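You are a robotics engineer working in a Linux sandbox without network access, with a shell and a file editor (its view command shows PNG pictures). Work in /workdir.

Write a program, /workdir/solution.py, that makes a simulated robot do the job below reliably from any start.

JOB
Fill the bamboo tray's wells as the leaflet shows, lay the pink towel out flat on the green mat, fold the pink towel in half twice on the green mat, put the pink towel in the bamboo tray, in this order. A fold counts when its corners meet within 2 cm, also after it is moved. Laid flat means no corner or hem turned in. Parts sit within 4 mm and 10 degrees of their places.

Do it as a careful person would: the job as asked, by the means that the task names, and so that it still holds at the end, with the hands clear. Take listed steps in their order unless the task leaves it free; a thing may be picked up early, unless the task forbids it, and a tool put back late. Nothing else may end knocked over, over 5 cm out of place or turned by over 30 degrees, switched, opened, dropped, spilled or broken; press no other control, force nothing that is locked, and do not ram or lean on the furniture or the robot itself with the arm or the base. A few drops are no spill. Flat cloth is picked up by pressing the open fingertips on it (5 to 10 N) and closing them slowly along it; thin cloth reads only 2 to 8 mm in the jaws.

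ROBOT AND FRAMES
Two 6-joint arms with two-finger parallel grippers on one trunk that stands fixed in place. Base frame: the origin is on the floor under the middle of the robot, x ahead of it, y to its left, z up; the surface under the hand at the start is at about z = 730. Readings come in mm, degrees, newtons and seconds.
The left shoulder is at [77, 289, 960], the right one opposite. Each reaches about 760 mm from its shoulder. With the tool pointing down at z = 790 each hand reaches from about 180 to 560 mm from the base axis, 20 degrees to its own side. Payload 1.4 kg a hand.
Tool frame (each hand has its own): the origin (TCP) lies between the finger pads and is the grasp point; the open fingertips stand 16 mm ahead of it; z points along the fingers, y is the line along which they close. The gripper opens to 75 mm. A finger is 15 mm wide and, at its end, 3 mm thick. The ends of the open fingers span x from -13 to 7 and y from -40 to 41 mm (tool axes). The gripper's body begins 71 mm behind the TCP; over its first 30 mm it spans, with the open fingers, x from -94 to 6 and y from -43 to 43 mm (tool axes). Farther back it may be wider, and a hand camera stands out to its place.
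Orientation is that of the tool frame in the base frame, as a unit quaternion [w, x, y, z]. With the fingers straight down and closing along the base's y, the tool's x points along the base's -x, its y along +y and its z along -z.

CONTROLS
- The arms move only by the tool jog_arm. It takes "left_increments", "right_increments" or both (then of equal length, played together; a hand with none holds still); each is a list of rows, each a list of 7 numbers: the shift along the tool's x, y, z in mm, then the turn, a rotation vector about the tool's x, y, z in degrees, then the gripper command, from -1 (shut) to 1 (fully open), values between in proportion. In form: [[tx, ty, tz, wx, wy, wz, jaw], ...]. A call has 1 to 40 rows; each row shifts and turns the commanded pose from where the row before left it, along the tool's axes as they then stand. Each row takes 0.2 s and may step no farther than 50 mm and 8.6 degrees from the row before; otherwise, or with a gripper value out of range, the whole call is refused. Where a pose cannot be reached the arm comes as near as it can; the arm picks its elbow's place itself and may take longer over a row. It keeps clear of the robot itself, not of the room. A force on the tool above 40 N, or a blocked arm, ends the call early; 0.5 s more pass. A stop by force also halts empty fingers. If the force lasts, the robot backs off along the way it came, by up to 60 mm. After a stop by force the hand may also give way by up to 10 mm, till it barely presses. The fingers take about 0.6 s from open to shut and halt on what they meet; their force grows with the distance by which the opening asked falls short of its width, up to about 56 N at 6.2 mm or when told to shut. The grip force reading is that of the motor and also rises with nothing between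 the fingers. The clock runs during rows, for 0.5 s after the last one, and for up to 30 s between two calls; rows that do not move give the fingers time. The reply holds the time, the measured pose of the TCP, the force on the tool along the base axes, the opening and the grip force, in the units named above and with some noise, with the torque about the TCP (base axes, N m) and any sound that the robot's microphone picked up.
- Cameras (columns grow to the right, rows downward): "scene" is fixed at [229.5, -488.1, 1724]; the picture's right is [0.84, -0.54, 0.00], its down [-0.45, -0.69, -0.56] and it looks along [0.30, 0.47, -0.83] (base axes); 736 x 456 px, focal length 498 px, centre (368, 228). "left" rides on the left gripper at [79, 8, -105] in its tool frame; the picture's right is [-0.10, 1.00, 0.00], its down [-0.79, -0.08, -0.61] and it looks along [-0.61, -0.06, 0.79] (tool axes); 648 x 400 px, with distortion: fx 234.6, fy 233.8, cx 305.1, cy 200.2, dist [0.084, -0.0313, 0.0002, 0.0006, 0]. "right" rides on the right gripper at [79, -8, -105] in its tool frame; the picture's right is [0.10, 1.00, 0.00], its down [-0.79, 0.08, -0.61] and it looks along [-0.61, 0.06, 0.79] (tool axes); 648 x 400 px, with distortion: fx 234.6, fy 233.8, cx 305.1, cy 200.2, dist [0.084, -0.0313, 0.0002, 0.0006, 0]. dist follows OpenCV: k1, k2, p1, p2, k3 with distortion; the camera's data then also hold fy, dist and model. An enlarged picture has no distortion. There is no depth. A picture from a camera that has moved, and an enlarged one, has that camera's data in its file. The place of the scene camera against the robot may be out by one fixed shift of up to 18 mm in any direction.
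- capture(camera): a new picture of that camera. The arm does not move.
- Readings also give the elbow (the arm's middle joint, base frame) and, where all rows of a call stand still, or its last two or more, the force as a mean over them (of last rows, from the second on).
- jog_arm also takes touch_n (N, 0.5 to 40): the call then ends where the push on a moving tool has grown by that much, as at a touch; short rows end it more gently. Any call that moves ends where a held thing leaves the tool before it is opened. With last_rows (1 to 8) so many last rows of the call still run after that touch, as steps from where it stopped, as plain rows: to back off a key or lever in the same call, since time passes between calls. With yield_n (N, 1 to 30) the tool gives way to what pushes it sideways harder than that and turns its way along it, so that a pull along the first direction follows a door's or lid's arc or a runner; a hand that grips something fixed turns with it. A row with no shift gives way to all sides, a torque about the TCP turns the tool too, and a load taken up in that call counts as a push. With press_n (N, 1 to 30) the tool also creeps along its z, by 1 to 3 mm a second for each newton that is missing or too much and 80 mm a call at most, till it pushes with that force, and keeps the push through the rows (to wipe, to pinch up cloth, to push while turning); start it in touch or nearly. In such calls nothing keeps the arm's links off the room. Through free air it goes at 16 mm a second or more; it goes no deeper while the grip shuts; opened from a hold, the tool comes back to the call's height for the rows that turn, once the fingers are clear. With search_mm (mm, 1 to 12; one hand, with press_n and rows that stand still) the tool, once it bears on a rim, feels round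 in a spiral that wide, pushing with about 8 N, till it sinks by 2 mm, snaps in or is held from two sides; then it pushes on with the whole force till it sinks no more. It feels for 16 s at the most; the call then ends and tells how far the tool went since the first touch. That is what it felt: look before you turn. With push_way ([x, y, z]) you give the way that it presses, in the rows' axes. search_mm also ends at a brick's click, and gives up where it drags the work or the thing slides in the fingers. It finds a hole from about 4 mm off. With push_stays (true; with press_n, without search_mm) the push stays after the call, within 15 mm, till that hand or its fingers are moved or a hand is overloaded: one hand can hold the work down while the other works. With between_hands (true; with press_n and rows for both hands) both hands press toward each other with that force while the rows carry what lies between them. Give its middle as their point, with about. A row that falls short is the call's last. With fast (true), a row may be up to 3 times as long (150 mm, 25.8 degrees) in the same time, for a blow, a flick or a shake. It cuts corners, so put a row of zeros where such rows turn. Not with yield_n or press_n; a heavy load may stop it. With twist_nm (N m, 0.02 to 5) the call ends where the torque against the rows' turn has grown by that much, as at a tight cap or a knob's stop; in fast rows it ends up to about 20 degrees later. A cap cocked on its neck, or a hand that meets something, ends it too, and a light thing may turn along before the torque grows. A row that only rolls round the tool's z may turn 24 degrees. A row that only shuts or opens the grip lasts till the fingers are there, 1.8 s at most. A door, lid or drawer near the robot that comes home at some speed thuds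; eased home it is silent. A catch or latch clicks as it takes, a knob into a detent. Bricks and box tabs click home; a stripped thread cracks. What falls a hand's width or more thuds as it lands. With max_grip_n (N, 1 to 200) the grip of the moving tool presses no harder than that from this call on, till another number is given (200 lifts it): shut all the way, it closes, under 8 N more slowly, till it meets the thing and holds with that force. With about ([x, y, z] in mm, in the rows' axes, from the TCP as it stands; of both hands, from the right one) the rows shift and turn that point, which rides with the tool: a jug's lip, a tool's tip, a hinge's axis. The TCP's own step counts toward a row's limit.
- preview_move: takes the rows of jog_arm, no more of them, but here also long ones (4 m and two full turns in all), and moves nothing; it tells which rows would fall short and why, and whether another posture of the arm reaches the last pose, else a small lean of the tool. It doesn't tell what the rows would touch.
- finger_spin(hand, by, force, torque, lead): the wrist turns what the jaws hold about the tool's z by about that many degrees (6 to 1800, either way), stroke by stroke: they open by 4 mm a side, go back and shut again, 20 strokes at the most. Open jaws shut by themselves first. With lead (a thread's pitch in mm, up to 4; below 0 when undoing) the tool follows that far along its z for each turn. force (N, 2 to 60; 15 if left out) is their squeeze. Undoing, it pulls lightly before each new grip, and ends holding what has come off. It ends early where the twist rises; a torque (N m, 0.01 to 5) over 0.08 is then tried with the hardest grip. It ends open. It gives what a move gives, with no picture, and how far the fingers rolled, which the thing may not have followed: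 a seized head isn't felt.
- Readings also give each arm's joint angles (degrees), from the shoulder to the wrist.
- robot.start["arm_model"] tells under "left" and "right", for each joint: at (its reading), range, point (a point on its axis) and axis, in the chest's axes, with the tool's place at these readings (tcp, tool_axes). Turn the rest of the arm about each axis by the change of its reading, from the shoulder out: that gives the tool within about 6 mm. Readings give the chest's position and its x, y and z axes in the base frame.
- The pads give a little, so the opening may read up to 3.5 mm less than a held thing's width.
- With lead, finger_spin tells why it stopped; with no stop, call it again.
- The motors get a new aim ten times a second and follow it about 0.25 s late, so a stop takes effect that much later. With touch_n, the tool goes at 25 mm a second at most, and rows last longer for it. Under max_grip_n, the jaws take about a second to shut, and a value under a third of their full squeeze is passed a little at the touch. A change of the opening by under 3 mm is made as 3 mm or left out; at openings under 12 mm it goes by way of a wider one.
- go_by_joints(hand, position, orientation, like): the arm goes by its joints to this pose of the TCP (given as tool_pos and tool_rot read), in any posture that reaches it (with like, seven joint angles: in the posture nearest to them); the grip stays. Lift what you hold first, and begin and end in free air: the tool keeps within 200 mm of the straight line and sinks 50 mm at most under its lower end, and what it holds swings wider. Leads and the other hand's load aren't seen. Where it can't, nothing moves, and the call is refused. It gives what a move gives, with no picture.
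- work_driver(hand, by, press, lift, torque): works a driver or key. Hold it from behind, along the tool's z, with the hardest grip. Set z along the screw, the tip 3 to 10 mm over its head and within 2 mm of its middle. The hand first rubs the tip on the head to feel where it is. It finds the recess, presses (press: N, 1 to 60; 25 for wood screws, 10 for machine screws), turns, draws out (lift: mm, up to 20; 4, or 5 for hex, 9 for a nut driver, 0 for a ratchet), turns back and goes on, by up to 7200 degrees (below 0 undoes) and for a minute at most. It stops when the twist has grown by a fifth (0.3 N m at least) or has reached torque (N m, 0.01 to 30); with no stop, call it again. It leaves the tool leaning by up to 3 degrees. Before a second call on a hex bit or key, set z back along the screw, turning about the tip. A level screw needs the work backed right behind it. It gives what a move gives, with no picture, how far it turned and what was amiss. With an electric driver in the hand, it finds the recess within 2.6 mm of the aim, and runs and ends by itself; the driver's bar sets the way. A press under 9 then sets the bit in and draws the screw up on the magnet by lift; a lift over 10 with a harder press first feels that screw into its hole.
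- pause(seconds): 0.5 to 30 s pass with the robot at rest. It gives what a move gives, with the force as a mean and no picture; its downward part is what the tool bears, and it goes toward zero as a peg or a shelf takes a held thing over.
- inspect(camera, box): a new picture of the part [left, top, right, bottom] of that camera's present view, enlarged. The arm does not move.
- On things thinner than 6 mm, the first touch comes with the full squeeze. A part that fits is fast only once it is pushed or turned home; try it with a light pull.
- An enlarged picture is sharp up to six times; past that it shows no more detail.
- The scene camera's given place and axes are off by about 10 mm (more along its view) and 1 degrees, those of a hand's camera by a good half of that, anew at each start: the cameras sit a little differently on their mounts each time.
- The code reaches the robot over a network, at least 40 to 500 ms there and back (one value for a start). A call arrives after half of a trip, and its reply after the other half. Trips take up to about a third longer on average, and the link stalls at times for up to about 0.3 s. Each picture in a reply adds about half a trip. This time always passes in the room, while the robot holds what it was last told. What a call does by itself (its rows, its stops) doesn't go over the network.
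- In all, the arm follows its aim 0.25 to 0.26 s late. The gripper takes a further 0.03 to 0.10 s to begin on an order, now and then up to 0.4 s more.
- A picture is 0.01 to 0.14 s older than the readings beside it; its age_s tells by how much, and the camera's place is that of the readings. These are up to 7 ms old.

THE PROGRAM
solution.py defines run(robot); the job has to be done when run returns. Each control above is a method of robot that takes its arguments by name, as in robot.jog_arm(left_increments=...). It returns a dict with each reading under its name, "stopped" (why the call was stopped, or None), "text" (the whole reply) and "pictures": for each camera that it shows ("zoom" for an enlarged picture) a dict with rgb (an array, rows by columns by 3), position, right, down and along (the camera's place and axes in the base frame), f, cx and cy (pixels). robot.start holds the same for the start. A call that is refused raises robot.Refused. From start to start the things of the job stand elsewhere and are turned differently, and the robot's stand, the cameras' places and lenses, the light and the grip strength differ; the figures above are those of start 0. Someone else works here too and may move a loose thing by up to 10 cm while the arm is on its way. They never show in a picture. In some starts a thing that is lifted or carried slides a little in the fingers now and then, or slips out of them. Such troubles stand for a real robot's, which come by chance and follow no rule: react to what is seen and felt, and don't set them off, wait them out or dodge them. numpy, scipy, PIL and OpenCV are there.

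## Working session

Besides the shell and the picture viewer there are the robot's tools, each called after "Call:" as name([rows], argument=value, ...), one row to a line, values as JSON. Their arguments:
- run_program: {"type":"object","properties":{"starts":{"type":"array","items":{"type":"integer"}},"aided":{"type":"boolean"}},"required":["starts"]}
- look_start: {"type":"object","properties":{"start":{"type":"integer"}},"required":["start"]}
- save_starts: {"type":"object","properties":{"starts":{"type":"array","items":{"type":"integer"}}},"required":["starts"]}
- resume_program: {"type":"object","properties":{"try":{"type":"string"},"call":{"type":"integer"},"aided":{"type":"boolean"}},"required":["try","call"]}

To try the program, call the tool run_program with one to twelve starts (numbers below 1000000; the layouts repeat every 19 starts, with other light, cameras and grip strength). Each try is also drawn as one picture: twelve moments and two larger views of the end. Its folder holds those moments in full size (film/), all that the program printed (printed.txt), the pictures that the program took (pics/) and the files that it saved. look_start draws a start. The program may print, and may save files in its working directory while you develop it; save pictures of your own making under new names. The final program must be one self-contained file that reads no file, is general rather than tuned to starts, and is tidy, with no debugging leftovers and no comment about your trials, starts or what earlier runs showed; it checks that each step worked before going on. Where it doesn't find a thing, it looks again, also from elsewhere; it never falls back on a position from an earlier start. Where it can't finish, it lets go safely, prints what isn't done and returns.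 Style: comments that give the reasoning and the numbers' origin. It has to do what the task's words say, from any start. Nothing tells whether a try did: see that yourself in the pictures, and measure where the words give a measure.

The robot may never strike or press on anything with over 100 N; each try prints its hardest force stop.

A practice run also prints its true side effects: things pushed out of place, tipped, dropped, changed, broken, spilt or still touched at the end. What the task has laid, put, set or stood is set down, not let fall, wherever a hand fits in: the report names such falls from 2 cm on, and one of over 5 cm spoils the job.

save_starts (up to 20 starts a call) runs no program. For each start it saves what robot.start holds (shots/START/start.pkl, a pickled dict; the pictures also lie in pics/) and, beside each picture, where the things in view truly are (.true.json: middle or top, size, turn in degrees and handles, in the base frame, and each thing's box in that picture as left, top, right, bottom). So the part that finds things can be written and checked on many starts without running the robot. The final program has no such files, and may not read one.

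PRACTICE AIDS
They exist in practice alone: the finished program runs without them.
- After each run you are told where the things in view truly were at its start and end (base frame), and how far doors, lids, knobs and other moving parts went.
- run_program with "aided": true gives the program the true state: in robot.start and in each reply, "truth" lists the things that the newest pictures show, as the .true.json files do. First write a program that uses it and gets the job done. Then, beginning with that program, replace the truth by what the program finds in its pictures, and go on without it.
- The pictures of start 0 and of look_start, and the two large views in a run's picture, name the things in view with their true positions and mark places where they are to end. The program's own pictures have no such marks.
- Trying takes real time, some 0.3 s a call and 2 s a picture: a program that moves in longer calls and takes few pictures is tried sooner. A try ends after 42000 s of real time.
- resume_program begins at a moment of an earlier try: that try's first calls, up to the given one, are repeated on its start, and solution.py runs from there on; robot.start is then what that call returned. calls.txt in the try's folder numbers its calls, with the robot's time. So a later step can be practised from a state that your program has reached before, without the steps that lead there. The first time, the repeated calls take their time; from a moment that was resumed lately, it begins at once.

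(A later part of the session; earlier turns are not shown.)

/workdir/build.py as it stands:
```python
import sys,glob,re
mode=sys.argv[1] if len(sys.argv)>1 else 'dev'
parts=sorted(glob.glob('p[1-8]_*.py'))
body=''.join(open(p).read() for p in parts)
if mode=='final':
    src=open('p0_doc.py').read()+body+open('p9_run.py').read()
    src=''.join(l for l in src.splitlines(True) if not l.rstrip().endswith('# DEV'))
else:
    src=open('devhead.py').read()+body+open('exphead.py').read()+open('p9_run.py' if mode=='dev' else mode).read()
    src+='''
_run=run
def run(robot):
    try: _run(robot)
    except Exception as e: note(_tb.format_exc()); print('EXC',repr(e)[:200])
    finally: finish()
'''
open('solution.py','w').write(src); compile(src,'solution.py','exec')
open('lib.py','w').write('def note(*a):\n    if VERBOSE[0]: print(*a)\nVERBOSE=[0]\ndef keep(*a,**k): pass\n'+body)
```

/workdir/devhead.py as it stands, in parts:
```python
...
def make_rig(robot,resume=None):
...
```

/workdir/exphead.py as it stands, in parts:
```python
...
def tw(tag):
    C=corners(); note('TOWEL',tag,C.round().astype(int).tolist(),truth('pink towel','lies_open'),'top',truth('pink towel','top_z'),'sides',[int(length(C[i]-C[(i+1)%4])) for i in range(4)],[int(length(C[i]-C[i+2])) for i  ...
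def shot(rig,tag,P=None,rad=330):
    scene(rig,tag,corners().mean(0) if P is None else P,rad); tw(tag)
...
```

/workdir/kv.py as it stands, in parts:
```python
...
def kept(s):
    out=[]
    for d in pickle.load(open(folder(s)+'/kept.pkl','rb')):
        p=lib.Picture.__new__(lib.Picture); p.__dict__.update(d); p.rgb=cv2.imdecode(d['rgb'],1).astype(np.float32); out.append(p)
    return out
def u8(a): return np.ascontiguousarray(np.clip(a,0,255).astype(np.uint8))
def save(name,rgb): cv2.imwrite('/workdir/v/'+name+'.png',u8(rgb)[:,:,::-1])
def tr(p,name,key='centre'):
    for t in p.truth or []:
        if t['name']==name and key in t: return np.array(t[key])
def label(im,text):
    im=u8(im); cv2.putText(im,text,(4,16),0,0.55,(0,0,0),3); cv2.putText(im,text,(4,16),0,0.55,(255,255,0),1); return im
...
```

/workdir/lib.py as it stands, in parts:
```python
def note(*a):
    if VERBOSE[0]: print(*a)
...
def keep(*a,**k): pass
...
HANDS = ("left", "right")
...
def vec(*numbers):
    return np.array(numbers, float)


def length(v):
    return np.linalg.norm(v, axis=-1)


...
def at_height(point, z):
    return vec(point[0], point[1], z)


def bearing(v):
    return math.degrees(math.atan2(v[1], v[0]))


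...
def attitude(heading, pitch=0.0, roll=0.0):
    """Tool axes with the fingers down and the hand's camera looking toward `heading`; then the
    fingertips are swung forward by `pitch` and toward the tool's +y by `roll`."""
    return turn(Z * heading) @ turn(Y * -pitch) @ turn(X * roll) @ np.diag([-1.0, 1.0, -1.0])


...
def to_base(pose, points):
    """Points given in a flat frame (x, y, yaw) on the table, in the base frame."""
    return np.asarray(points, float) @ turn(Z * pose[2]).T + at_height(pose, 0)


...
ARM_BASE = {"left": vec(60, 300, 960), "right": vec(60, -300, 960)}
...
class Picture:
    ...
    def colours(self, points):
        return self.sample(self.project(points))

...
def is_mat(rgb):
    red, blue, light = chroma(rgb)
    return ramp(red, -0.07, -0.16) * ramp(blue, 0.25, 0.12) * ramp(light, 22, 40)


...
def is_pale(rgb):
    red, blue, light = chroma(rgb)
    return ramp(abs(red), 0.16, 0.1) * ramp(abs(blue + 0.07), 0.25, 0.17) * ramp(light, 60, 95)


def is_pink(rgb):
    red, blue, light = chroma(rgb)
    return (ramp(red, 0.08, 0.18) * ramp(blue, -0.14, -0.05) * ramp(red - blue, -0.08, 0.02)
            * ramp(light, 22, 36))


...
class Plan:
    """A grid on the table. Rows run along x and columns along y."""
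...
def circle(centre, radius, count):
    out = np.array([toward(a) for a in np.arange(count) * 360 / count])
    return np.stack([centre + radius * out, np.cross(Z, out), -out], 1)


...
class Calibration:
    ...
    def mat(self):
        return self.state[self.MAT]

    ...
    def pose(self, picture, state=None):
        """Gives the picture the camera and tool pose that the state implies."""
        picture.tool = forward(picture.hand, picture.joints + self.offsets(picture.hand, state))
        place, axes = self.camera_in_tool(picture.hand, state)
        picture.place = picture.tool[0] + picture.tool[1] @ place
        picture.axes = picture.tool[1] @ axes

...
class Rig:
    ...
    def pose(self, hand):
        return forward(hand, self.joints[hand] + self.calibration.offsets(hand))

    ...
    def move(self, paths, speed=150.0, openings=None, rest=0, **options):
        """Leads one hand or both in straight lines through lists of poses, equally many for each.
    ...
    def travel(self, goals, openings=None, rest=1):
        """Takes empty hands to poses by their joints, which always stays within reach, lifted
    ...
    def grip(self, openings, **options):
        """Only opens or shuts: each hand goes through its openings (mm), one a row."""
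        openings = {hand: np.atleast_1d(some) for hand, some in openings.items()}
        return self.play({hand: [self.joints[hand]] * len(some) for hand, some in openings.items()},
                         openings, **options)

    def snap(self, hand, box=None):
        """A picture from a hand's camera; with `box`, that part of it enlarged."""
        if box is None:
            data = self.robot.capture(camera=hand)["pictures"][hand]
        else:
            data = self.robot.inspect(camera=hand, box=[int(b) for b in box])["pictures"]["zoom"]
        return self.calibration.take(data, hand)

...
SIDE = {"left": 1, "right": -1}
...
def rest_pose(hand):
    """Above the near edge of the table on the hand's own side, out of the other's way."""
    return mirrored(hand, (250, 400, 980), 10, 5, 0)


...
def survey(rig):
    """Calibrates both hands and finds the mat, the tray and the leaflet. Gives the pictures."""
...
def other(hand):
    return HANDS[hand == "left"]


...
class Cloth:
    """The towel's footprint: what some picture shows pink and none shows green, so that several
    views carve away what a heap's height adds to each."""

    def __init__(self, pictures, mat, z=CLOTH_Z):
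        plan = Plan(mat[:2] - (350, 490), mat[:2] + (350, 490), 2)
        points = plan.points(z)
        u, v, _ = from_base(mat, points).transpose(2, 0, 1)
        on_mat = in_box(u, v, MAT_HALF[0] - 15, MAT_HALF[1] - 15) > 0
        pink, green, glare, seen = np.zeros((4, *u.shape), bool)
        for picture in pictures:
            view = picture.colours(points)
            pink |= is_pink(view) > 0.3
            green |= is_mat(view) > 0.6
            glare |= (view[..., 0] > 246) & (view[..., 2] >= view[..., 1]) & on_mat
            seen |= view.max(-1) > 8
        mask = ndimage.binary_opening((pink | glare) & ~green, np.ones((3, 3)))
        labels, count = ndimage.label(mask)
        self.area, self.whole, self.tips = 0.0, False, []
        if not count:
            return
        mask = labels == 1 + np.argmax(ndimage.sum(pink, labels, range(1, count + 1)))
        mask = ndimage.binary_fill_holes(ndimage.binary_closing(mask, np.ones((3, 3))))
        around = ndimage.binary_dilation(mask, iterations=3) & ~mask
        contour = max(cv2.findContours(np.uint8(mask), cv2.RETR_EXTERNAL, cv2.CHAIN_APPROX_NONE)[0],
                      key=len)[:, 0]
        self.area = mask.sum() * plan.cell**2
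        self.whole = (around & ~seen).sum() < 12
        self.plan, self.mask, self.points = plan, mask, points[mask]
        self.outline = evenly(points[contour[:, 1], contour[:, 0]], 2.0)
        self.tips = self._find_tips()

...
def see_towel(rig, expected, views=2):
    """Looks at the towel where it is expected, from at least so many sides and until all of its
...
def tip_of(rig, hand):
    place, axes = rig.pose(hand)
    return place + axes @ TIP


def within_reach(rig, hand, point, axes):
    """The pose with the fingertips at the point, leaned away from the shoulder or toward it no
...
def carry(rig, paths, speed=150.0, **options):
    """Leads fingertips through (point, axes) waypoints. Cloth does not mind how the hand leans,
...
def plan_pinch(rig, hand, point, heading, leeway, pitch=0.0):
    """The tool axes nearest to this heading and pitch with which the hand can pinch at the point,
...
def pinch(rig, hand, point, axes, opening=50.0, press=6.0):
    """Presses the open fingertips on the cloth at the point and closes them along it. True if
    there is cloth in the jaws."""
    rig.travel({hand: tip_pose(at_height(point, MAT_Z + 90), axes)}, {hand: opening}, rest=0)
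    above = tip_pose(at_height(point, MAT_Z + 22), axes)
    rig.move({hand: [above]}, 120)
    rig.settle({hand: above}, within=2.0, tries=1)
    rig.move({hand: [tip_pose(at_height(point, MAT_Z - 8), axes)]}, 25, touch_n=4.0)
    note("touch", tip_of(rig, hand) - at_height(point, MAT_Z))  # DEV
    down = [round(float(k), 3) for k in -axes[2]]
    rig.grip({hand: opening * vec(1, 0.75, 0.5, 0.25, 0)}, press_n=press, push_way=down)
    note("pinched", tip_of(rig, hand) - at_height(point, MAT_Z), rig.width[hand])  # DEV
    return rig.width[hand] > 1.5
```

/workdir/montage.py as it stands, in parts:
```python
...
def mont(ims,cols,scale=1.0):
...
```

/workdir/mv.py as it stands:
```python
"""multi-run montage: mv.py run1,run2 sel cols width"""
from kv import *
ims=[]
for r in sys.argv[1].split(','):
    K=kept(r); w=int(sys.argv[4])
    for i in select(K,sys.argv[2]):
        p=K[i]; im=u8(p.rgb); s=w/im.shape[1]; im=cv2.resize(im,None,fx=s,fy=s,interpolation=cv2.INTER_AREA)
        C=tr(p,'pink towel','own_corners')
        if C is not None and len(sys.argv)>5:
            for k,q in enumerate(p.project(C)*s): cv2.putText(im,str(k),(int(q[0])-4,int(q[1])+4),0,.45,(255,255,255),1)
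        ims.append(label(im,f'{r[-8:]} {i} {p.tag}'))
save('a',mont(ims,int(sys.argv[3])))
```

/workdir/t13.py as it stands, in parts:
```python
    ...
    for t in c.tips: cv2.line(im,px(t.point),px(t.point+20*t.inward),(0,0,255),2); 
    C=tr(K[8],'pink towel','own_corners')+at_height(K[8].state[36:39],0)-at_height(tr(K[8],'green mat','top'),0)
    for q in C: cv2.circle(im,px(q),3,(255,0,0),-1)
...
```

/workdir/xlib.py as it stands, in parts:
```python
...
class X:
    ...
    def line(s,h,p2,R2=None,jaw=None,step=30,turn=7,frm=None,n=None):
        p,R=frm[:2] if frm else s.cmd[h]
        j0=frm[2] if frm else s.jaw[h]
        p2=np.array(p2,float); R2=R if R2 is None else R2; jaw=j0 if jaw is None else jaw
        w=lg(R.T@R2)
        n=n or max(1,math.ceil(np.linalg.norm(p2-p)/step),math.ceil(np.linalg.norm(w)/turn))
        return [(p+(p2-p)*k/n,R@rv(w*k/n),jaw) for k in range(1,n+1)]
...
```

View /workdir/v/a.png

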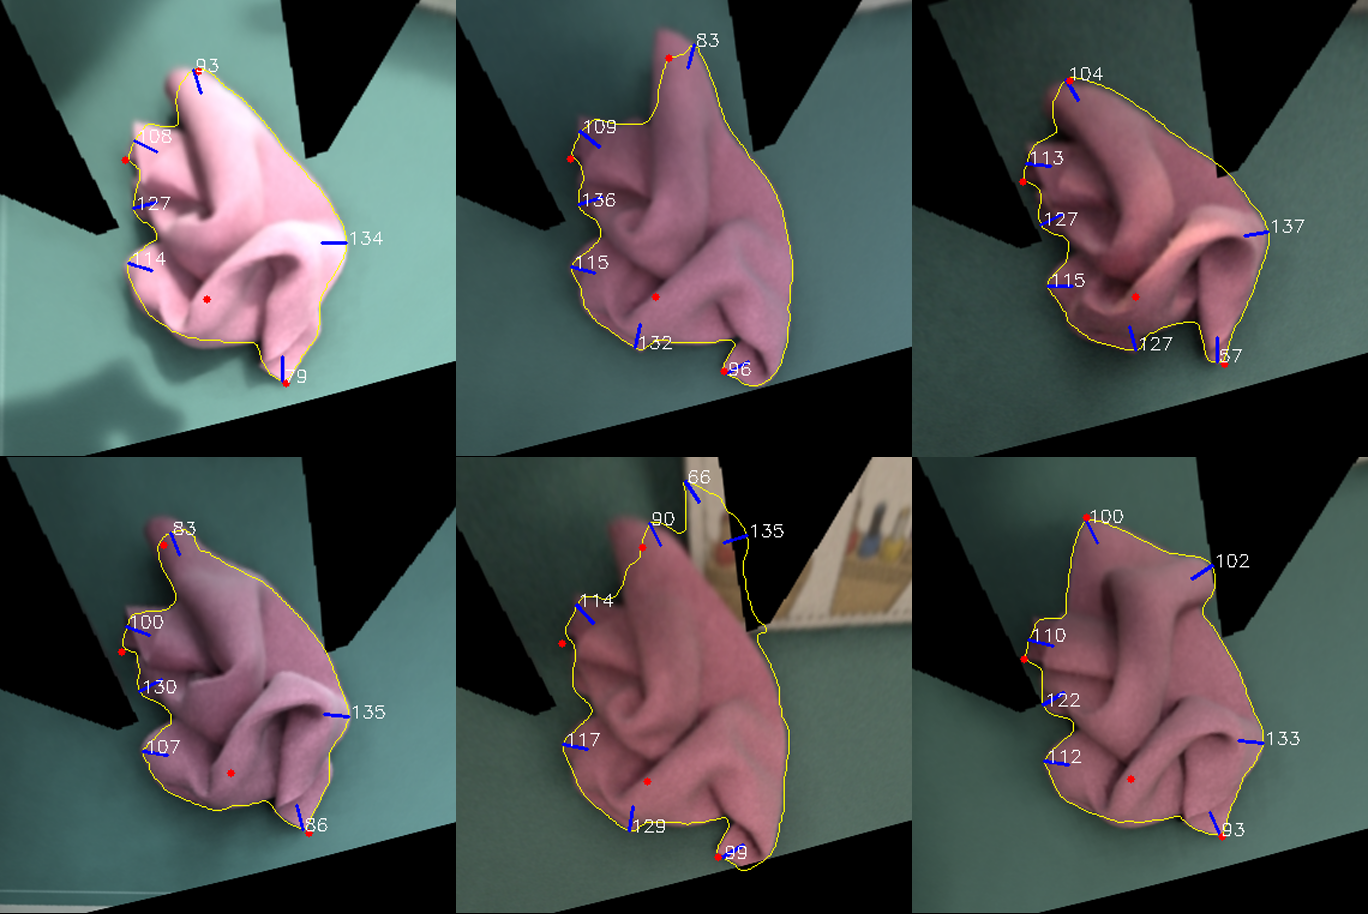

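```bash
cd /workdir; python - <<'EOF'
s=open('p5_towel.py').read()
s=s.replace('''        pink, green, glare, seen = np.zeros((4, *u.shape), bool)
        for picture in pictures:
            view = picture.colours(points)
            pink |= is_pink(view) > 0.3
            green |= is_mat(view) > 0.6
            glare |= (view[..., 0] > 246) & (view[..., 2] >= view[..., 1]) & on_mat
            seen |= view.max(-1) > 8
        mask = ndimage.binary_opening((pink | glare) & ~green, np.ones((3, 3)))
''','''        pink, bare, glare, seen = np.zeros((4, *u.shape), bool)
        for picture in pictures:
            view = picture.colours(points)
            blown = (view[..., 0] > 240) & (view[..., 2] >= view[..., 1]) & on_mat
            pale = ndimage.binary_erosion((is_pale(view) > 0.7) & (is_pink(view) < 0.1) & ~blown,
                                          iterations=2)  # blurred edges are pale too, but thin
            pink |= is_pink(view) > 0.3
            bare |= (is_mat(view) > 0.6) | pale
            glare |= blown
            seen |= view.max(-1) > 8
        mask = ndimage.binary_opening((pink | glare) & ~bare, np.ones((3, 3)))
''')
s=s.replace("what some picture shows pink and none shows green, so","what some picture shows pink and none shows bare, so")
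s=s.replace('''    rig.grip({hand: opening * vec(1, 0.75, 0.5, 0.25, 0)}, press_n=press, push_way=down)
''','''    keep("touch", rig.snap(hand, (175, 90, 435, 250)))  # DEV
    rig.grip({hand: opening * vec(1, 0.6, 0.3, 0)}, press_n=press, push_way=down)
    keep("shut", rig.snap(hand, (175, 90, 435, 250)))  # DEV
''')
open('p5_towel.py','w').write(s)
EOF
cat > exp.py <<'EOF'
def work_place(rig):
    c=rig.calibration
    tl=to_base(c.tray,[(a*100,b*165,0) for a in(-1,1) for b in(-1,1)])[:,1].max()
    return vec(max(c.mat[0]-275,255)+125,max(20,tl+230),0)
def best_pair(cloth):
    best=None
    for a,b in itertools.combinations(cloth.tips,2):
        d=length(a.point-b.point)
        s=min(d,400)-3*max(0,d-415)-1.5*sum(max(0,t.angle-95) for t in(a,b))
        if best is None or s>best[0]: best=(s,a,b)
    return sorted(best[1:],key=lambda t:-t.point[1])
def tip_plan(rig,hand,tip,inset=24):
    p=tip.point+inset*tip.inward; h=bearing(tip.inward)
    a=plan_pinch(rig,hand,p,h,45,25); b=plan_pinch(rig,hand,p,h+180,45,0)
    return (p,)+(a if a[1]<=b[1] else b)
def let_go(rig,hands):
    rig.grip({h:50 for h in hands}); 
    rig.move({h:[(rig.pose(h)[0]-30*rig.pose(h)[1][:,2]+10*Z,rig.pose(h)[1]),within_reach(rig,h,at_height(tip_of(rig,h),850),rig.pose(h)[1])] for h in hands},150)
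def run(robot):
    rig=make_rig(robot)
    pics=survey(rig); W=work_place(rig); note('W',W)
    expected=Cloth(pics,rig.calibration.mat).outline[::15]
    for attempt in range(4):
        cloth=see_towel(rig,expected); tw('seen'); note('AREA',cloth.area,[(t.point[:2].round(),int(t.angle)) for t in cloth.tips if t.angle<115])
        if cloth.area>0.96e5: break
        L,R=best_pair(cloth); pl,pr=tip_plan(rig,'left',L),tip_plan(rig,'right',R); dirn=bearing(L.point-R.point)
        note('PAIR',L.point,R.point,dirn,pl[2],pr[2])
        if pl[2]+pr[2]>60 or abs(dirn-90)>60:
            hand='right' if pr[2]<40 else 'left'; p,axes,cost=tip_plan(rig,hand,R)
            rig.travel({other(hand):rest_pose(other(hand))})
            if not pinch(rig,hand,p,axes,60): let_go(rig,[hand]); continue
            a=attitude(bearing(W-ARM_BASE[hand]),15) if hand=='left' else attitude(70,15)
            carry(rig,{hand:[(at_height(p,790),axes),(to_base(W,(-90,-60,790)),a),(to_base(W,(-60,-190,790)),a),(to_base(W,(-60,-200,742)),a)]},150)
            tw('towed'); note('width',rig.width[hand]); let_go(rig,[hand]); expected=to_base(W,[(a,b,735) for a in(-80,0,170) for b in(-200,0,200)]); continue
        rig.travel({'right':rest_pose('right')})
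        ok=pinch(rig,'left',pl[0],pl[1],60)
        ok2=ok and pinch(rig,'right',pr[0],pr[1],60)
        if not ok2: let_go(rig,HANDS if ok else ['left']); continue
        d=length(pl[0]-pr[0]); a=attitude(0,20)
        carry(rig,{'left':[(at_height(pl[0],790),pl[1]),(to_base(W,(60,d/2,1000)),a)],'right':[(at_height(pr[0],790),pr[1]),(to_base(W,(60,-d/2,1000)),a)]},150,rest=1)
        shot(rig,'up',to_base(W,(60,0,880)),420)
        carry(rig,{'left':[(to_base(W,(60,215,1000)),a)],'right':[(to_base(W,(60,-215,1000)),a)]},25,touch_n=5)
        d=length(tip_of(rig,'left')-tip_of(rig,'right')); note('SPAN',d,rig.width); shot(rig,'taut',to_base(W,(60,0,880)),420)
        d-=8
        carry(rig,{h:[(to_base(W,(u,SIDE[h]*d/2,z)),attitude(0,pt)) for u,z,pt in((170,1010,20),(130,960,20),(-70,780,15),(-110,743,10))] for h in HANDS},130)
        shot(rig,'laid'); let_go(rig,HANDS)
        expected=to_base(W,[(a,b,735) for a in(-125,0,125) for b in(-200,0,200)])
EOF
python build.py exp.py
cat > cv.py <<'EOF'
"""cloth views: cv.py runs [cols] [scale]"""
from kv import *
from lib import *
ims=[]
for r in sys.argv[1].split(','):
    K=kept(r)
    for i,p in enumerate(K):
        if p.tag!='cloth': continue
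        mid=(p.outline.max(0)+p.outline.min(0))/2; pl=Plan(mid[:2]-(210,270),mid[:2]+(210,270),1); im=pl.view(p,735)
        if K[i-2].tag=='look':
            o=pl.view(K[i-2],735); m=im.max(-1)<6; im[m]=o[m]
        im=u8(im); px=lambda q:np.int32((q[...,:2]-pl.low)[...,::-1])
        cv2.polylines(im,[px(p.outline)],True,(255,255,0))
        for t in p.tips: cv2.line(im,px(t[0]),px(t[0]+20*t[1]),(0,0,255),2)
        C=tr(p,'pink towel','own_corners')
        im=u8(im[::-1,::-1]); f=lambda q:(np.array([540,420])-px(q)).tolist()
        if C is not None:
            C=C+at_height(p.state[36:39],0)-at_height(tr(p,'green mat','top'),0)
            for k,q in enumerate(C): cv2.circle(im,f(q),3,(255,0,0),-1); cv2.putText(im,str(k),f(q),0,.7,(255,255,255),2)
        sc=float(sys.argv[3]) if len(sys.argv)>3 else .7
        ims.append(label(cv2.resize(im,None,fx=sc,fy=sc,interpolation=cv2.INTER_AREA),f'{r.split("start")[-1]} #{p.n} {p.area/1000:.0f}'))
save('b',mont(ims,int(sys.argv[2]) if len(sys.argv)>2 else 4))
EOF
```

```text
(no output)
```

Call:
run_program(starts=[15,9,0], aided=true)

```text
start 15: the program ran to its end; ended at 180 s after 108 calls; force stops 1, the hardest at 48 N; side effects: none; picture: runs/012_start15/film.png
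truly, at the start (base frame, mm): base coat bottle middle [435.0, -405.0, 772.0], turned -90.0 degrees; colour coat bottle middle [370.0, -355.0, 772.0], turned -90.0 degrees; gloss coat bottle middle [305.0, -305.0, 772.0], turned -90.0 degrees; nail oil bottle middle [440.0, -305.0, 772.0], turned -90.0 degrees; sanding block middle [300.0, -403.0, 772.0], turned -90.0 degrees; pink towel middle [484.0, 207.0, 755.0], its own corners [[554.0, 289.0, 733.0], [438.0, 221.0, 733.0], [368.0, 155.0, 733.0], [628.0, 228.0, 733.0]], 26% lying open; green mat top [510.0, -35.0, 730.0], turned 90.0 degrees; bamboo tray top [373.0, -355.0, 735.0], turned -90.0 degrees; bamboo tray middle [400.0, -355.0, 743.0], turned -90.0 degrees; swatch stick middle [474.0, -568.0, 748.0], turned 89.0 degrees; swatch stick middle [508.0, -568.0, 748.0], turned 90.0 degrees
truly, at the end (base frame, mm): base coat bottle middle [435.0, -405.0, 772.0], turned -90.0 degrees; colour coat bottle middle [370.0, -355.0, 772.0], turned -90.0 degrees; gloss coat bottle middle [305.0, -305.0, 772.0], turned -90.0 degrees; nail oil bottle middle [440.0, -305.0, 772.0], turned -90.0 degrees; sanding block middle [300.0, -403.0, 772.0], turned -90.0 degrees; pink towel middle [350.0, 18.0, 740.0], its own corners [[303.0, 259.0, 733.0], [483.0, -73.0, 734.0], [300.0, -215.0, 736.0], [477.0, 95.0, 733.0]], 48% lying open; green mat top [510.0, -35.0, 730.0], turned 90.0 degrees; bamboo tray top [373.0, -355.0, 735.0], turned -90.0 degrees; leaflet middle [738.0, -121.0, 863.0], turned -105.0 degrees; bamboo tray middle [400.0, -355.0, 743.0], turned -90.0 degrees

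start 9: the program ran to its end; ended at 233 s after 131 calls; force stops 0; side effects: none; picture: runs/012_start9/film.png
truly, at the start (base frame, mm): base coat bottle middle [435.0, -355.0, 772.0], turned -90.0 degrees; colour coat bottle middle [370.0, -305.0, 772.0], turned -90.0 degrees; gloss coat bottle middle [305.0, -255.0, 772.0], turned -90.0 degrees; nail oil bottle middle [440.0, -255.0, 772.0], turned -90.0 degrees; sanding block middle [300.0, -353.0, 772.0], turned -90.0 degrees; pink towel middle [430.0, 200.0, 755.0], its own corners [[479.0, 296.0, 733.0], [383.0, 202.0, 733.0], [327.0, 128.0, 733.0], [563.0, 257.0, 733.0]], 27% lying open; green mat top [510.0, 15.0, 730.0], turned 90.0 degrees; bamboo tray top [373.0, -305.0, 735.0], turned -90.0 degrees; swatch stick middle [474.0, -518.0, 748.0], turned 89.0 degrees; swatch stick middle [508.0, -518.0, 748.0], turned 90.0 degrees; bamboo tray middle [400.0, -305.0, 743.0], turned -90.0 degrees; swatch stick middle [541.0, -518.0, 748.0], turned 91.0 degrees; stick rest middle [560.0, -520.0, 737.0], turned -90.0 degrees; swatch stick middle [579.0, -518.0, 748.0], turned 89.0 degrees; swatch stick middle [613.0, -518.0, 748.0], turned 90.0 degrees; fan stand middle [525.0, -735.0, 762.0], turned -90.0 degrees
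truly, at the end (base frame, mm): base coat bottle middle [435.0, -355.0, 772.0], turned -90.0 degrees; colour coat bottle middle [370.0, -305.0, 772.0], turned -90.0 degrees; gloss coat bottle middle [305.0, -255.0, 772.0], turned -90.0 degrees; nail oil bottle middle [440.0, -255.0, 772.0], turned -90.0 degrees; sanding block middle [300.0, -353.0, 772.0], turned -90.0 degrees; pink towel middle [348.0, 38.0, 741.0], its own corners [[516.0, 203.0, 733.0], [333.0, 56.0, 745.0], [313.0, -179.0, 733.0], [239.0, 206.0, 739.0]], 51% lying open; green mat top [510.0, 15.0, 730.0], turned 90.0 degrees; bamboo tray top [373.0, -305.0, 735.0], turned -90.0 degrees; bamboo tray middle [400.0, -305.0, 743.0], turned -90.0 degrees; swatch stick middle [474.0, -518.0, 748.0], turned 89.0 degrees; leaflet middle [716.0, -114.0, 863.0], turned -92.0 degrees; swatch stick middle [508.0, -518.0, 748.0], turned 90.0 degrees

start 0: the program ran to its end; ended at 210 s after 110 calls; force stops 2, the hardest at 43 N; side effects: none; picture: runs/012_start0/film.png
truly, at the start (base frame, mm): base coat bottle middle [485.0, -305.0, 772.0], turned -90.0 degrees; colour coat bottle middle [420.0, -255.0, 772.0], turned -90.0 degrees; gloss coat bottle middle [355.0, -205.0, 772.0], turned -90.0 degrees; nail oil bottle middle [490.0, -205.0, 772.0], turned -90.0 degrees; sanding block middle [350.0, -303.0, 772.0], turned -90.0 degrees; pink towel middle [453.0, 241.0, 753.0], its own corners [[498.0, 336.0, 733.0], [398.0, 247.0, 733.0], [350.0, 171.0, 733.0], [616.0, 284.0, 733.0]], 30% lying open; green mat top [560.0, 65.0, 730.0], turned 90.0 degrees; bamboo tray top [424.0, -255.0, 735.0], turned -90.0 degrees; swatch stick middle [524.0, -468.0, 748.0],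 turned 89.0 degrees; swatch stick middle [558.0, -468.0, 748.0], turned 90.0 degrees; bamboo tray middle [450.0, -255.0, 743.0], turned -90.0 degrees; swatch stick middle [592.0, -468.0, 748.0], turned 91.0 degrees
truly, at the end (base frame, mm): base coat bottle middle [486.0, -305.0, 772.0], turned -90.0 degrees; colour coat bottle middle [421.0, -255.0, 772.0], turned -90.0 degrees; gloss coat bottle middle [387.0, -253.0, 749.0], turned -161.0 degrees; nail oil bottle middle [491.0, -205.0, 772.0], turned -90.0 degrees; sanding block middle [351.0, -303.0, 772.0], turned -90.0 degrees; pink towel middle [394.0, 77.0, 739.0], its own corners [[282.0, 284.0, 734.0], [550.0, -13.0, 741.0], [313.0, -147.0, 733.0], [506.0, 180.0, 733.0]], 55% lying open; green mat top [560.0, 65.0, 730.0], turned 90.0 degrees; bamboo tray top [424.0, -255.0, 735.0], turned -90.0 degrees; leaflet middle [779.0, -26.0, 863.0], turned -80.0 degrees; bamboo tray middle [451.0, -255.0, 743.0], turned -90.0 degrees
```

```bash
cd /workdir; for s in 15 9 0; do ./lg 012_start$s 'TOWEL|pinched|Error|Trouble|real|PAIR|SPAN|width' 170; done; python cv.py 012_start15,012_start9,012_start0; python mv.py 012_start15 touch,shut,up,taut,laid 5 370
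```

```text
#24 25s TOWEL seen [[554, 289, 733], [438, 221, 733], [368, 155, 733], [628, 228, 733]] 0.26 top 802.0 sides [134, 96, 270, 95] [229, 190]
#24 25s PAIR [623.6 218.4 735. ] [367.9 151.9 735. ] 14.6 15.0 0.0
#32 44s pinched [3.1 3.7 6. ] 7.4
#33 50s TOWEL towed [[348, 177, 734], [359, -4, 734], [314, -209, 732], [569, 58, 733]] 0.46 top 792.0 sides [181, 209, 369, 251] [387, 218]
#33 50s width 6.6
#39 62s TOWEL seen [[348, 177, 734], [359, -4, 734], [316, -214, 733], [569, 58, 733]] 0.51 top 771.0 sides [181, 214, 371, 251] [392, 218]
#39 62s PAIR [344.8 169.  735. ] [ 299.  -213.3  735. ] 83.2 0.0 0.0
#47 77s pinched [-1.6 -1.3  2.7] 4.3
#54 92s pinched [0.4 1.3 4.5] 5.9
#56 97s TOWEL up [[413, 196, 1001], [493, -55, 810], [419, -150, 1002], [459, 116, 830]] 0.21 top 1023.0 sides [325, 226, 319, 194] [346, 175]
#57 100s SPAN 396.9 {'left': 4.3, 'right': 5.1}
#58 100s TOWEL taut [[413, 221, 999], [497, -64, 823], [422, -174, 1005], [482, 104, 841]] 0.18 top 1023.0 sides [345, 225, 328, 208] [395, 169]
#60 105s TOWEL laid [[259, 215, 752], [479, -72, 755], [265, -167, 753], [477, 96, 733]] 0.41 top 764.0 sides [361, 234, 338, 249] [382, 169]
#68 119s TOWEL seen [[277, 245, 733], [483, -74, 734], [299, -215, 735], [477, 96, 733]] 0.47 top 763.0 sides [379, 231, 358, 249] [460, 170]
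#68 119s PAIR [272.7 254.2 735. ] [474.8 -79.5 735. ] 121.2 0.0 0.0
#76 134s pinched [-9.   2.3  2.2] 2.7
#83 144s pinched [-1.4 -0.1  6. ] 0.0
#91 156s TOWEL seen [[282, 250, 733], [483, -74, 734], [299, -215, 735], [477, 96, 733]] 0.48 top 763.0 sides [381, 231, 358, 248] [465, 170]
#91 156s PAIR [281.6 242.4 735. ] [473.1 -80.1 735. ] 120.7 0.0 0.0
#99 168s pinched [-4.9  0.7  2.2] 4.3
#106 177s pinched [ 7.8  4.6 17.5] 0.0
#108 180s real time 543.6
#24 25s TOWEL seen [[479, 296, 733], [383, 202, 733], [327, 128, 733], [563, 257, 733]] 0.27 top 805.0 sides [134, 92, 268, 92] [226, 188]
#24 25s PAIR [538.8 264.6 735. ] [312.4 125.5 735. ] 31.6 0.0 0.0
#31 36s pinched [ 0.1 -0.8  0.2] 5.0
#38 47s pinched [2.1 3.3 7.5] 4.0
#40 50s TOWEL up [[500, 73, 783], [480, -68, 790], [425, -85, 996], [470, 134, 1004]] 0.17 top 1031.0 sides [142, 213, 223, 231] [275, 294]
#41 52s SPAN 222.6 {'left': 5.0, 'right': 4.0}
#42 52s TOWEL taut [[511, 82, 788], [491, -83, 793], [427, -90, 996], [471, 137, 1008]] 0.16 top 1034.0 sides [166, 212, 231, 230] [282, 308]
#44 57s TOWEL laid [[490, 94, 739], [500, -30, 744], [264, -83, 752], [305, 135, 746]] 0.47 top 782.0 sides [124, 242, 221, 189] [287, 255]
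#50 72s TOWEL seen [[490, 94, 739], [500, -30, 739], [270, -139, 733], [217, 82, 753]] 0.55 top 772.0 sides [124, 254, 228, 273] [320, 304]
#50 72s PAIR [476.2 157.  735. ] [ 251.3 -140.9  735. ] 52.9 0.0 0.0
#58 85s pinched [ 1.6 -4.1  5.1] 8.7
#65 104s pinched [-2.3  4.1  6.4] 7.1
#67 108s TOWEL up [[451, 163, 972], [509, -34, 799], [432, -136, 1006], [397, 144, 756]] 0.21 top 1018.0 sides [268, 243, 376, 223] [301, 214]
#68 111s SPAN 382.6 {'left': 8.4, 'right': 6.8}
#69 111s TOWEL taut [[452, 188, 975], [479, -26, 817], [431, -168, 1007], [411, 130, 767]] 0.18 top 1019.0 sides [267, 242, 383, 219] [358, 177]
#71 116s TOWEL laid [[297, 184, 749], [462, -10, 734], [280, -167, 754], [448, 170, 741]] 0.44 top 767.0 sides [255, 241, 376, 151] [351, 180]
#79 132s TOWEL seen [[190, 213, 736], [462, -10, 734], [295, -188, 742], [440, 172, 744]] 0.51 top 767.0 sides [351, 244, 388, 253] [414, 183]
#79 132s PAIR [423.8 166.3 735. ] [ 275.5 -190.3  735. ] 67.4 0.0 0.0
#87 152s pinched [-2.8 -1.3  3.9] 6.2
#94 164s pinched [0.3 1.2 4.3] 4.0
#96 169s TOWEL up [[463, 207, 763], [465, 65, 908], [430, -144, 1003], [480, 197, 1003]] 0.16 top 1015.0 sides [202, 232, 344, 240] [426, 163]
#97 170s SPAN 344.7 {'left': 3.1, 'right': 4.0}
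#98 170s TOWEL taut [[435, 227, 760], [468, 61, 905], [432, -146, 1004], [480, 200, 1001]] 0.14 top 1017.0 sides [222, 232, 349, 246] [445, 169]
#100 176s TOWEL laid [[484, 243, 733], [366, 64, 752], [273, -146, 751], [320, 197, 746]] 0.42 top 768.0 sides [215, 229, 346, 170] [442, 140]
#108 190s TOWEL seen [[476, 247, 733], [361, 67, 751], [305, -180, 733], [252, 214, 761]] 0.47 top 761.0 sides [214, 253, 398, 228] [459, 183]
#108 190s PAIR [215.3 234.1 735. ] [ 285.1 -184.7  735. ] 99.5 12.0 0.0
#116 206s pinched [ 0.1 -1.3  2.6] 2.2
#123 219s pinched [-4.  -0.3  2.8] 3.1
#125 224s TOWEL up [[438, 199, 753], [498, 47, 970], [429, -154, 1003], [429, 209, 1025]] 0.17 top 1025.0 sides [271, 215, 363, 272] [432, 184]
#126 225s SPAN 365.7 {'left': 2.2, 'right': 3.1}
#127 225s TOWEL taut [[463, 200, 754], [497, 46, 969], [426, -154, 1002], [430, 208, 1026]] 0.17 top 1026.0 sides [266, 214, 362, 274] [433, 184]
#129 230s TOWEL laid [[516, 203, 733], [352, 46, 748], [274, -150, 752], [273, 202, 771]] 0.47 top 771.0 sides [227, 210, 352, 245] [428, 176]
#131 233s real time 822.8
#24 34s TOWEL seen [[498, 336, 733], [398, 247, 733], [350, 171, 733], [616, 284, 733]] 0.3 top 801.0 sides [133, 89, 289, 128] [221, 221]
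#24 34s PAIR [618.2 281.3 735. ] [355.1 169.7 735. ] 23.0 15.0 0.0
#32 58s pinched [-0.1  2.6  7.7] 7.8
#33 63s TOWEL towed [[381, 240, 733], [356, 51, 733], [347, -148, 738], [587, 118, 733]] 0.5 top 778.0 sides [190, 199, 358, 239] [389, 240]
#33 63s width 7.3
#39 76s TOWEL seen [[381, 240, 733], [356, 52, 733], [342, -146, 733], [587, 118, 733]] 0.53 top 773.0 sides [189, 198, 360, 239] [387, 240]
#39 76s PAIR [381.5 232.9 735. ] [ 334.3 -162.7  735. ] 83.2 0.0 0.0
#47 89s pinched [-1.1  0.1  2.9] 6.2
#54 102s pinched [-0.4  2.1  6.9] 3.4
#56 107s TOWEL up [[439, 253, 1003], [507, -2, 772], [465, -104, 983], [566, 192, 845]] 0.23 top 1026.0 sides [350, 238, 341, 211] [358, 215]
#57 110s SPAN 361.8 {'left': 5.7, 'right': 3.1}
#58 110s TOWEL taut [[437, 258, 1000], [510, -3, 773], [466, -106, 984], [540, 189, 836]] 0.19 top 1023.0 sides [353, 238, 338, 205] [365, 204]
#60 116s TOWEL laid [[277, 251, 750], [544, -16, 739], [294, -104, 734], [505, 181, 733]] 0.46 top 777.0 sides [377, 265, 354, 239] [355, 200]
#70 134s TOWEL seen [[277, 272, 735], [549, -13, 741], [312, -146, 733], [506, 180, 733]] 0.54 top 777.0 sides [394, 271, 379, 246] [419, 197]
#70 134s PAIR [281.7 270.  735. ] [ 312.2 -141.3  735. ] 94.2 0.0 0.0
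#78 152s pinched [ 0.5 -2.   1.7] 5.5
#85 164s pinched [-11.1  -7.5  17.2] 0.0
#93 178s TOWEL seen [[278, 278, 735], [550, -13, 741], [313, -147, 733], [505, 181, 733]] 0.54 top 776.0 sides [398, 272, 380, 246] [426, 199]
#93 178s PAIR [283.8 276.2 735. ] [554.7 -17.7 735. ] 132.7 0.0 20.0
#101 193s pinched [ 1.9 -1.3  6.9] 5.2
#108 206s pinched [ 3.2  1.2 11.1] 0.0
#110 210s real time 575.7
```

View /workdir/v/b.png

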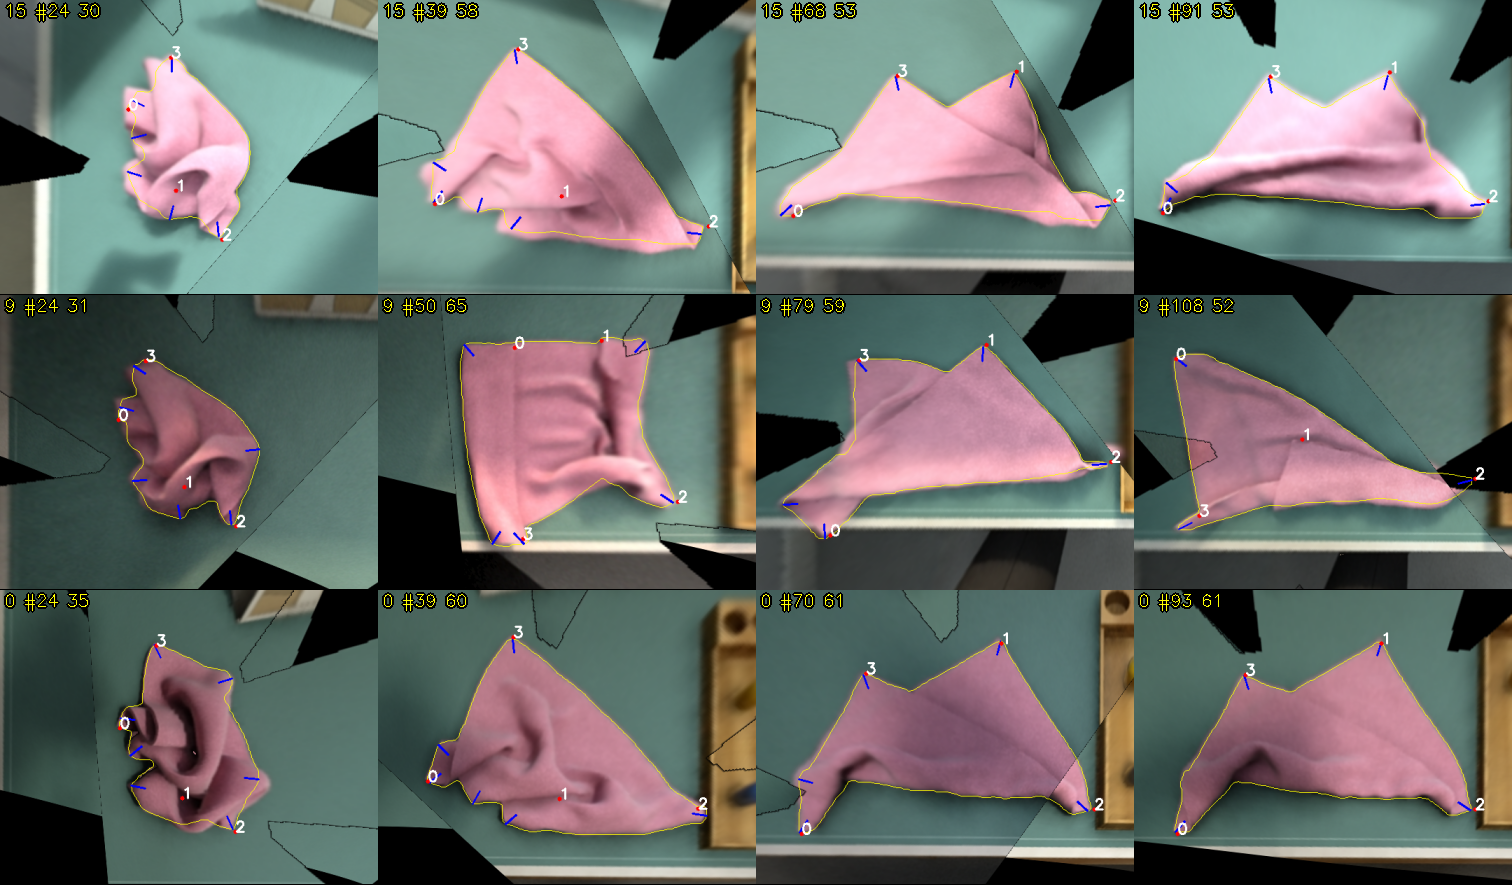

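View /workdir/v/a.png

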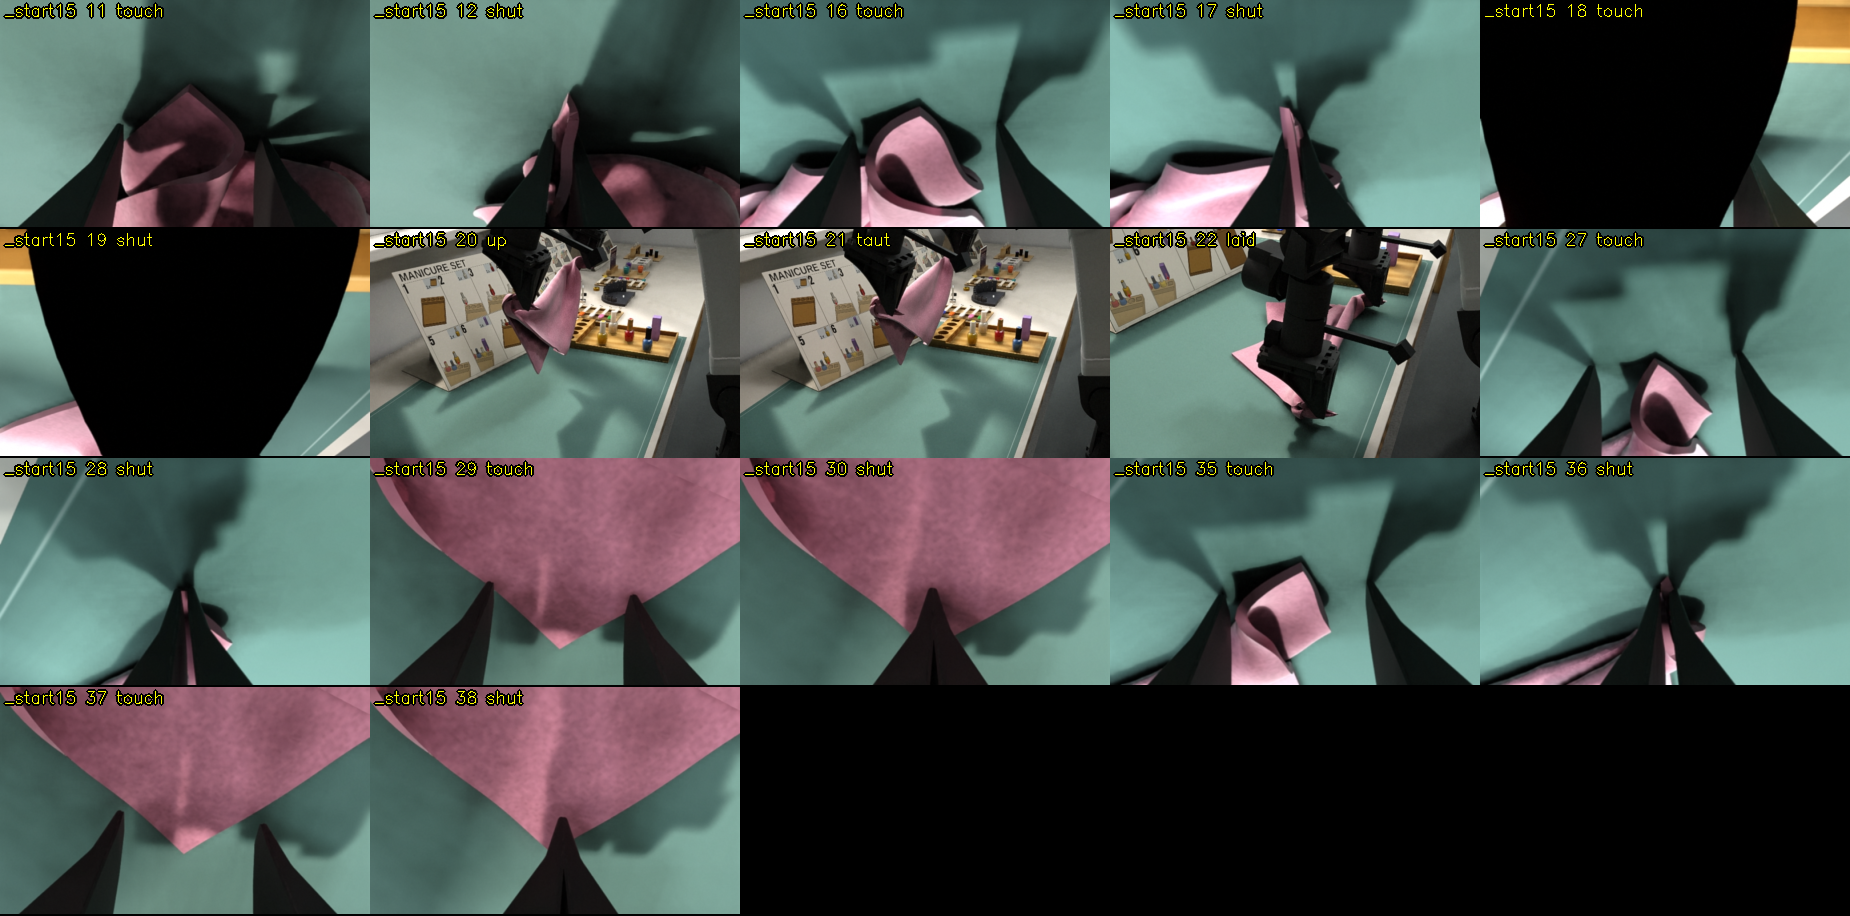

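```bash
cd /workdir; ./lg 012_start15 '^#(7[0-9]|8[0-3]) ' 230
```

```text
#70 127s   jog 12  l [283.1, 245.2, 834.4] F[2.0, 0.1, 0.2] w60.1 g0.1 
#71 129s   jog 6  l [280.5, 243.9, 766.2] F[-0.2, -1.0, 1.2] w60.1 g0.1 
#72 130s   jog 2  l [285.7, 243.0, 765.4] F[-1.7, 0.1, 1.0] w60.1 g0.1 
#73 132s   jog 8 {'touch_n': 4.0} l [279.6, 245.3, 747.8] F[-1.1, -0.4, 5.3] w59.7 g0.0 ['stops so far: 1, the hardest at 48 N', 'stopped in row 6 (left hand): the force on the tool passed its limit at 48 N (the readings are from 
#73 132s touch [-6.6  1.7  3.2]
#75 134s   jog 4 {'press_n': 6.0, 'push_way': [0.423, -0.0, 0.906]} l [277.3, 245.8, 746.9] F[-6.2, 2.5, 27.6] w2.7 g34.6 ['stops so far: 1, the hardest at 48 N']
#76 134s pinched [-9.   2.3  2.2] 2.7
#77 137s   jog 14  r [449.5, -59.4, 839.2] F[-3.7, -2.2, 0.1] w60.1 g0.1 ['stops so far: 1, the hardest at 48 N']
#78 139s   jog 6  r [451.9, -58.5, 766.3] F[0.4, -0.8, 0.8] w60.1 g0.1 ['stops so far: 1, the hardest at 48 N']
#79 140s   jog 2  r [451.5, -61.1, 765.8] F[1.3, -0.1, -0.2] w60.1 g0.0 ['stops so far: 1, the hardest at 48 N']
#80 141s   jog 8 {'touch_n': 4.0} r [450.4, -61.7, 756.2] F[4.4, 1.2, -0.5] w60.1 g0.0 ['stops so far: 1, the hardest at 48 N', "stopped in row 4 (right hand): the force on the tool changed by as much as was asked; the commanded p
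#80 141s touch [-2.1 -0.3  9. ]
#82 144s   jog 4 {'press_n': 6.0, 'push_way': [-0.0, -0.0, 1.0]} r [451.0, -61.5, 753.2] F[-3.0, -1.1, 1.1] w0.0 g41.2 ['stops so far: 1, the hardest at 48 N']
#83 144s pinched [-1.4 -0.1  6. ] 0.0
```

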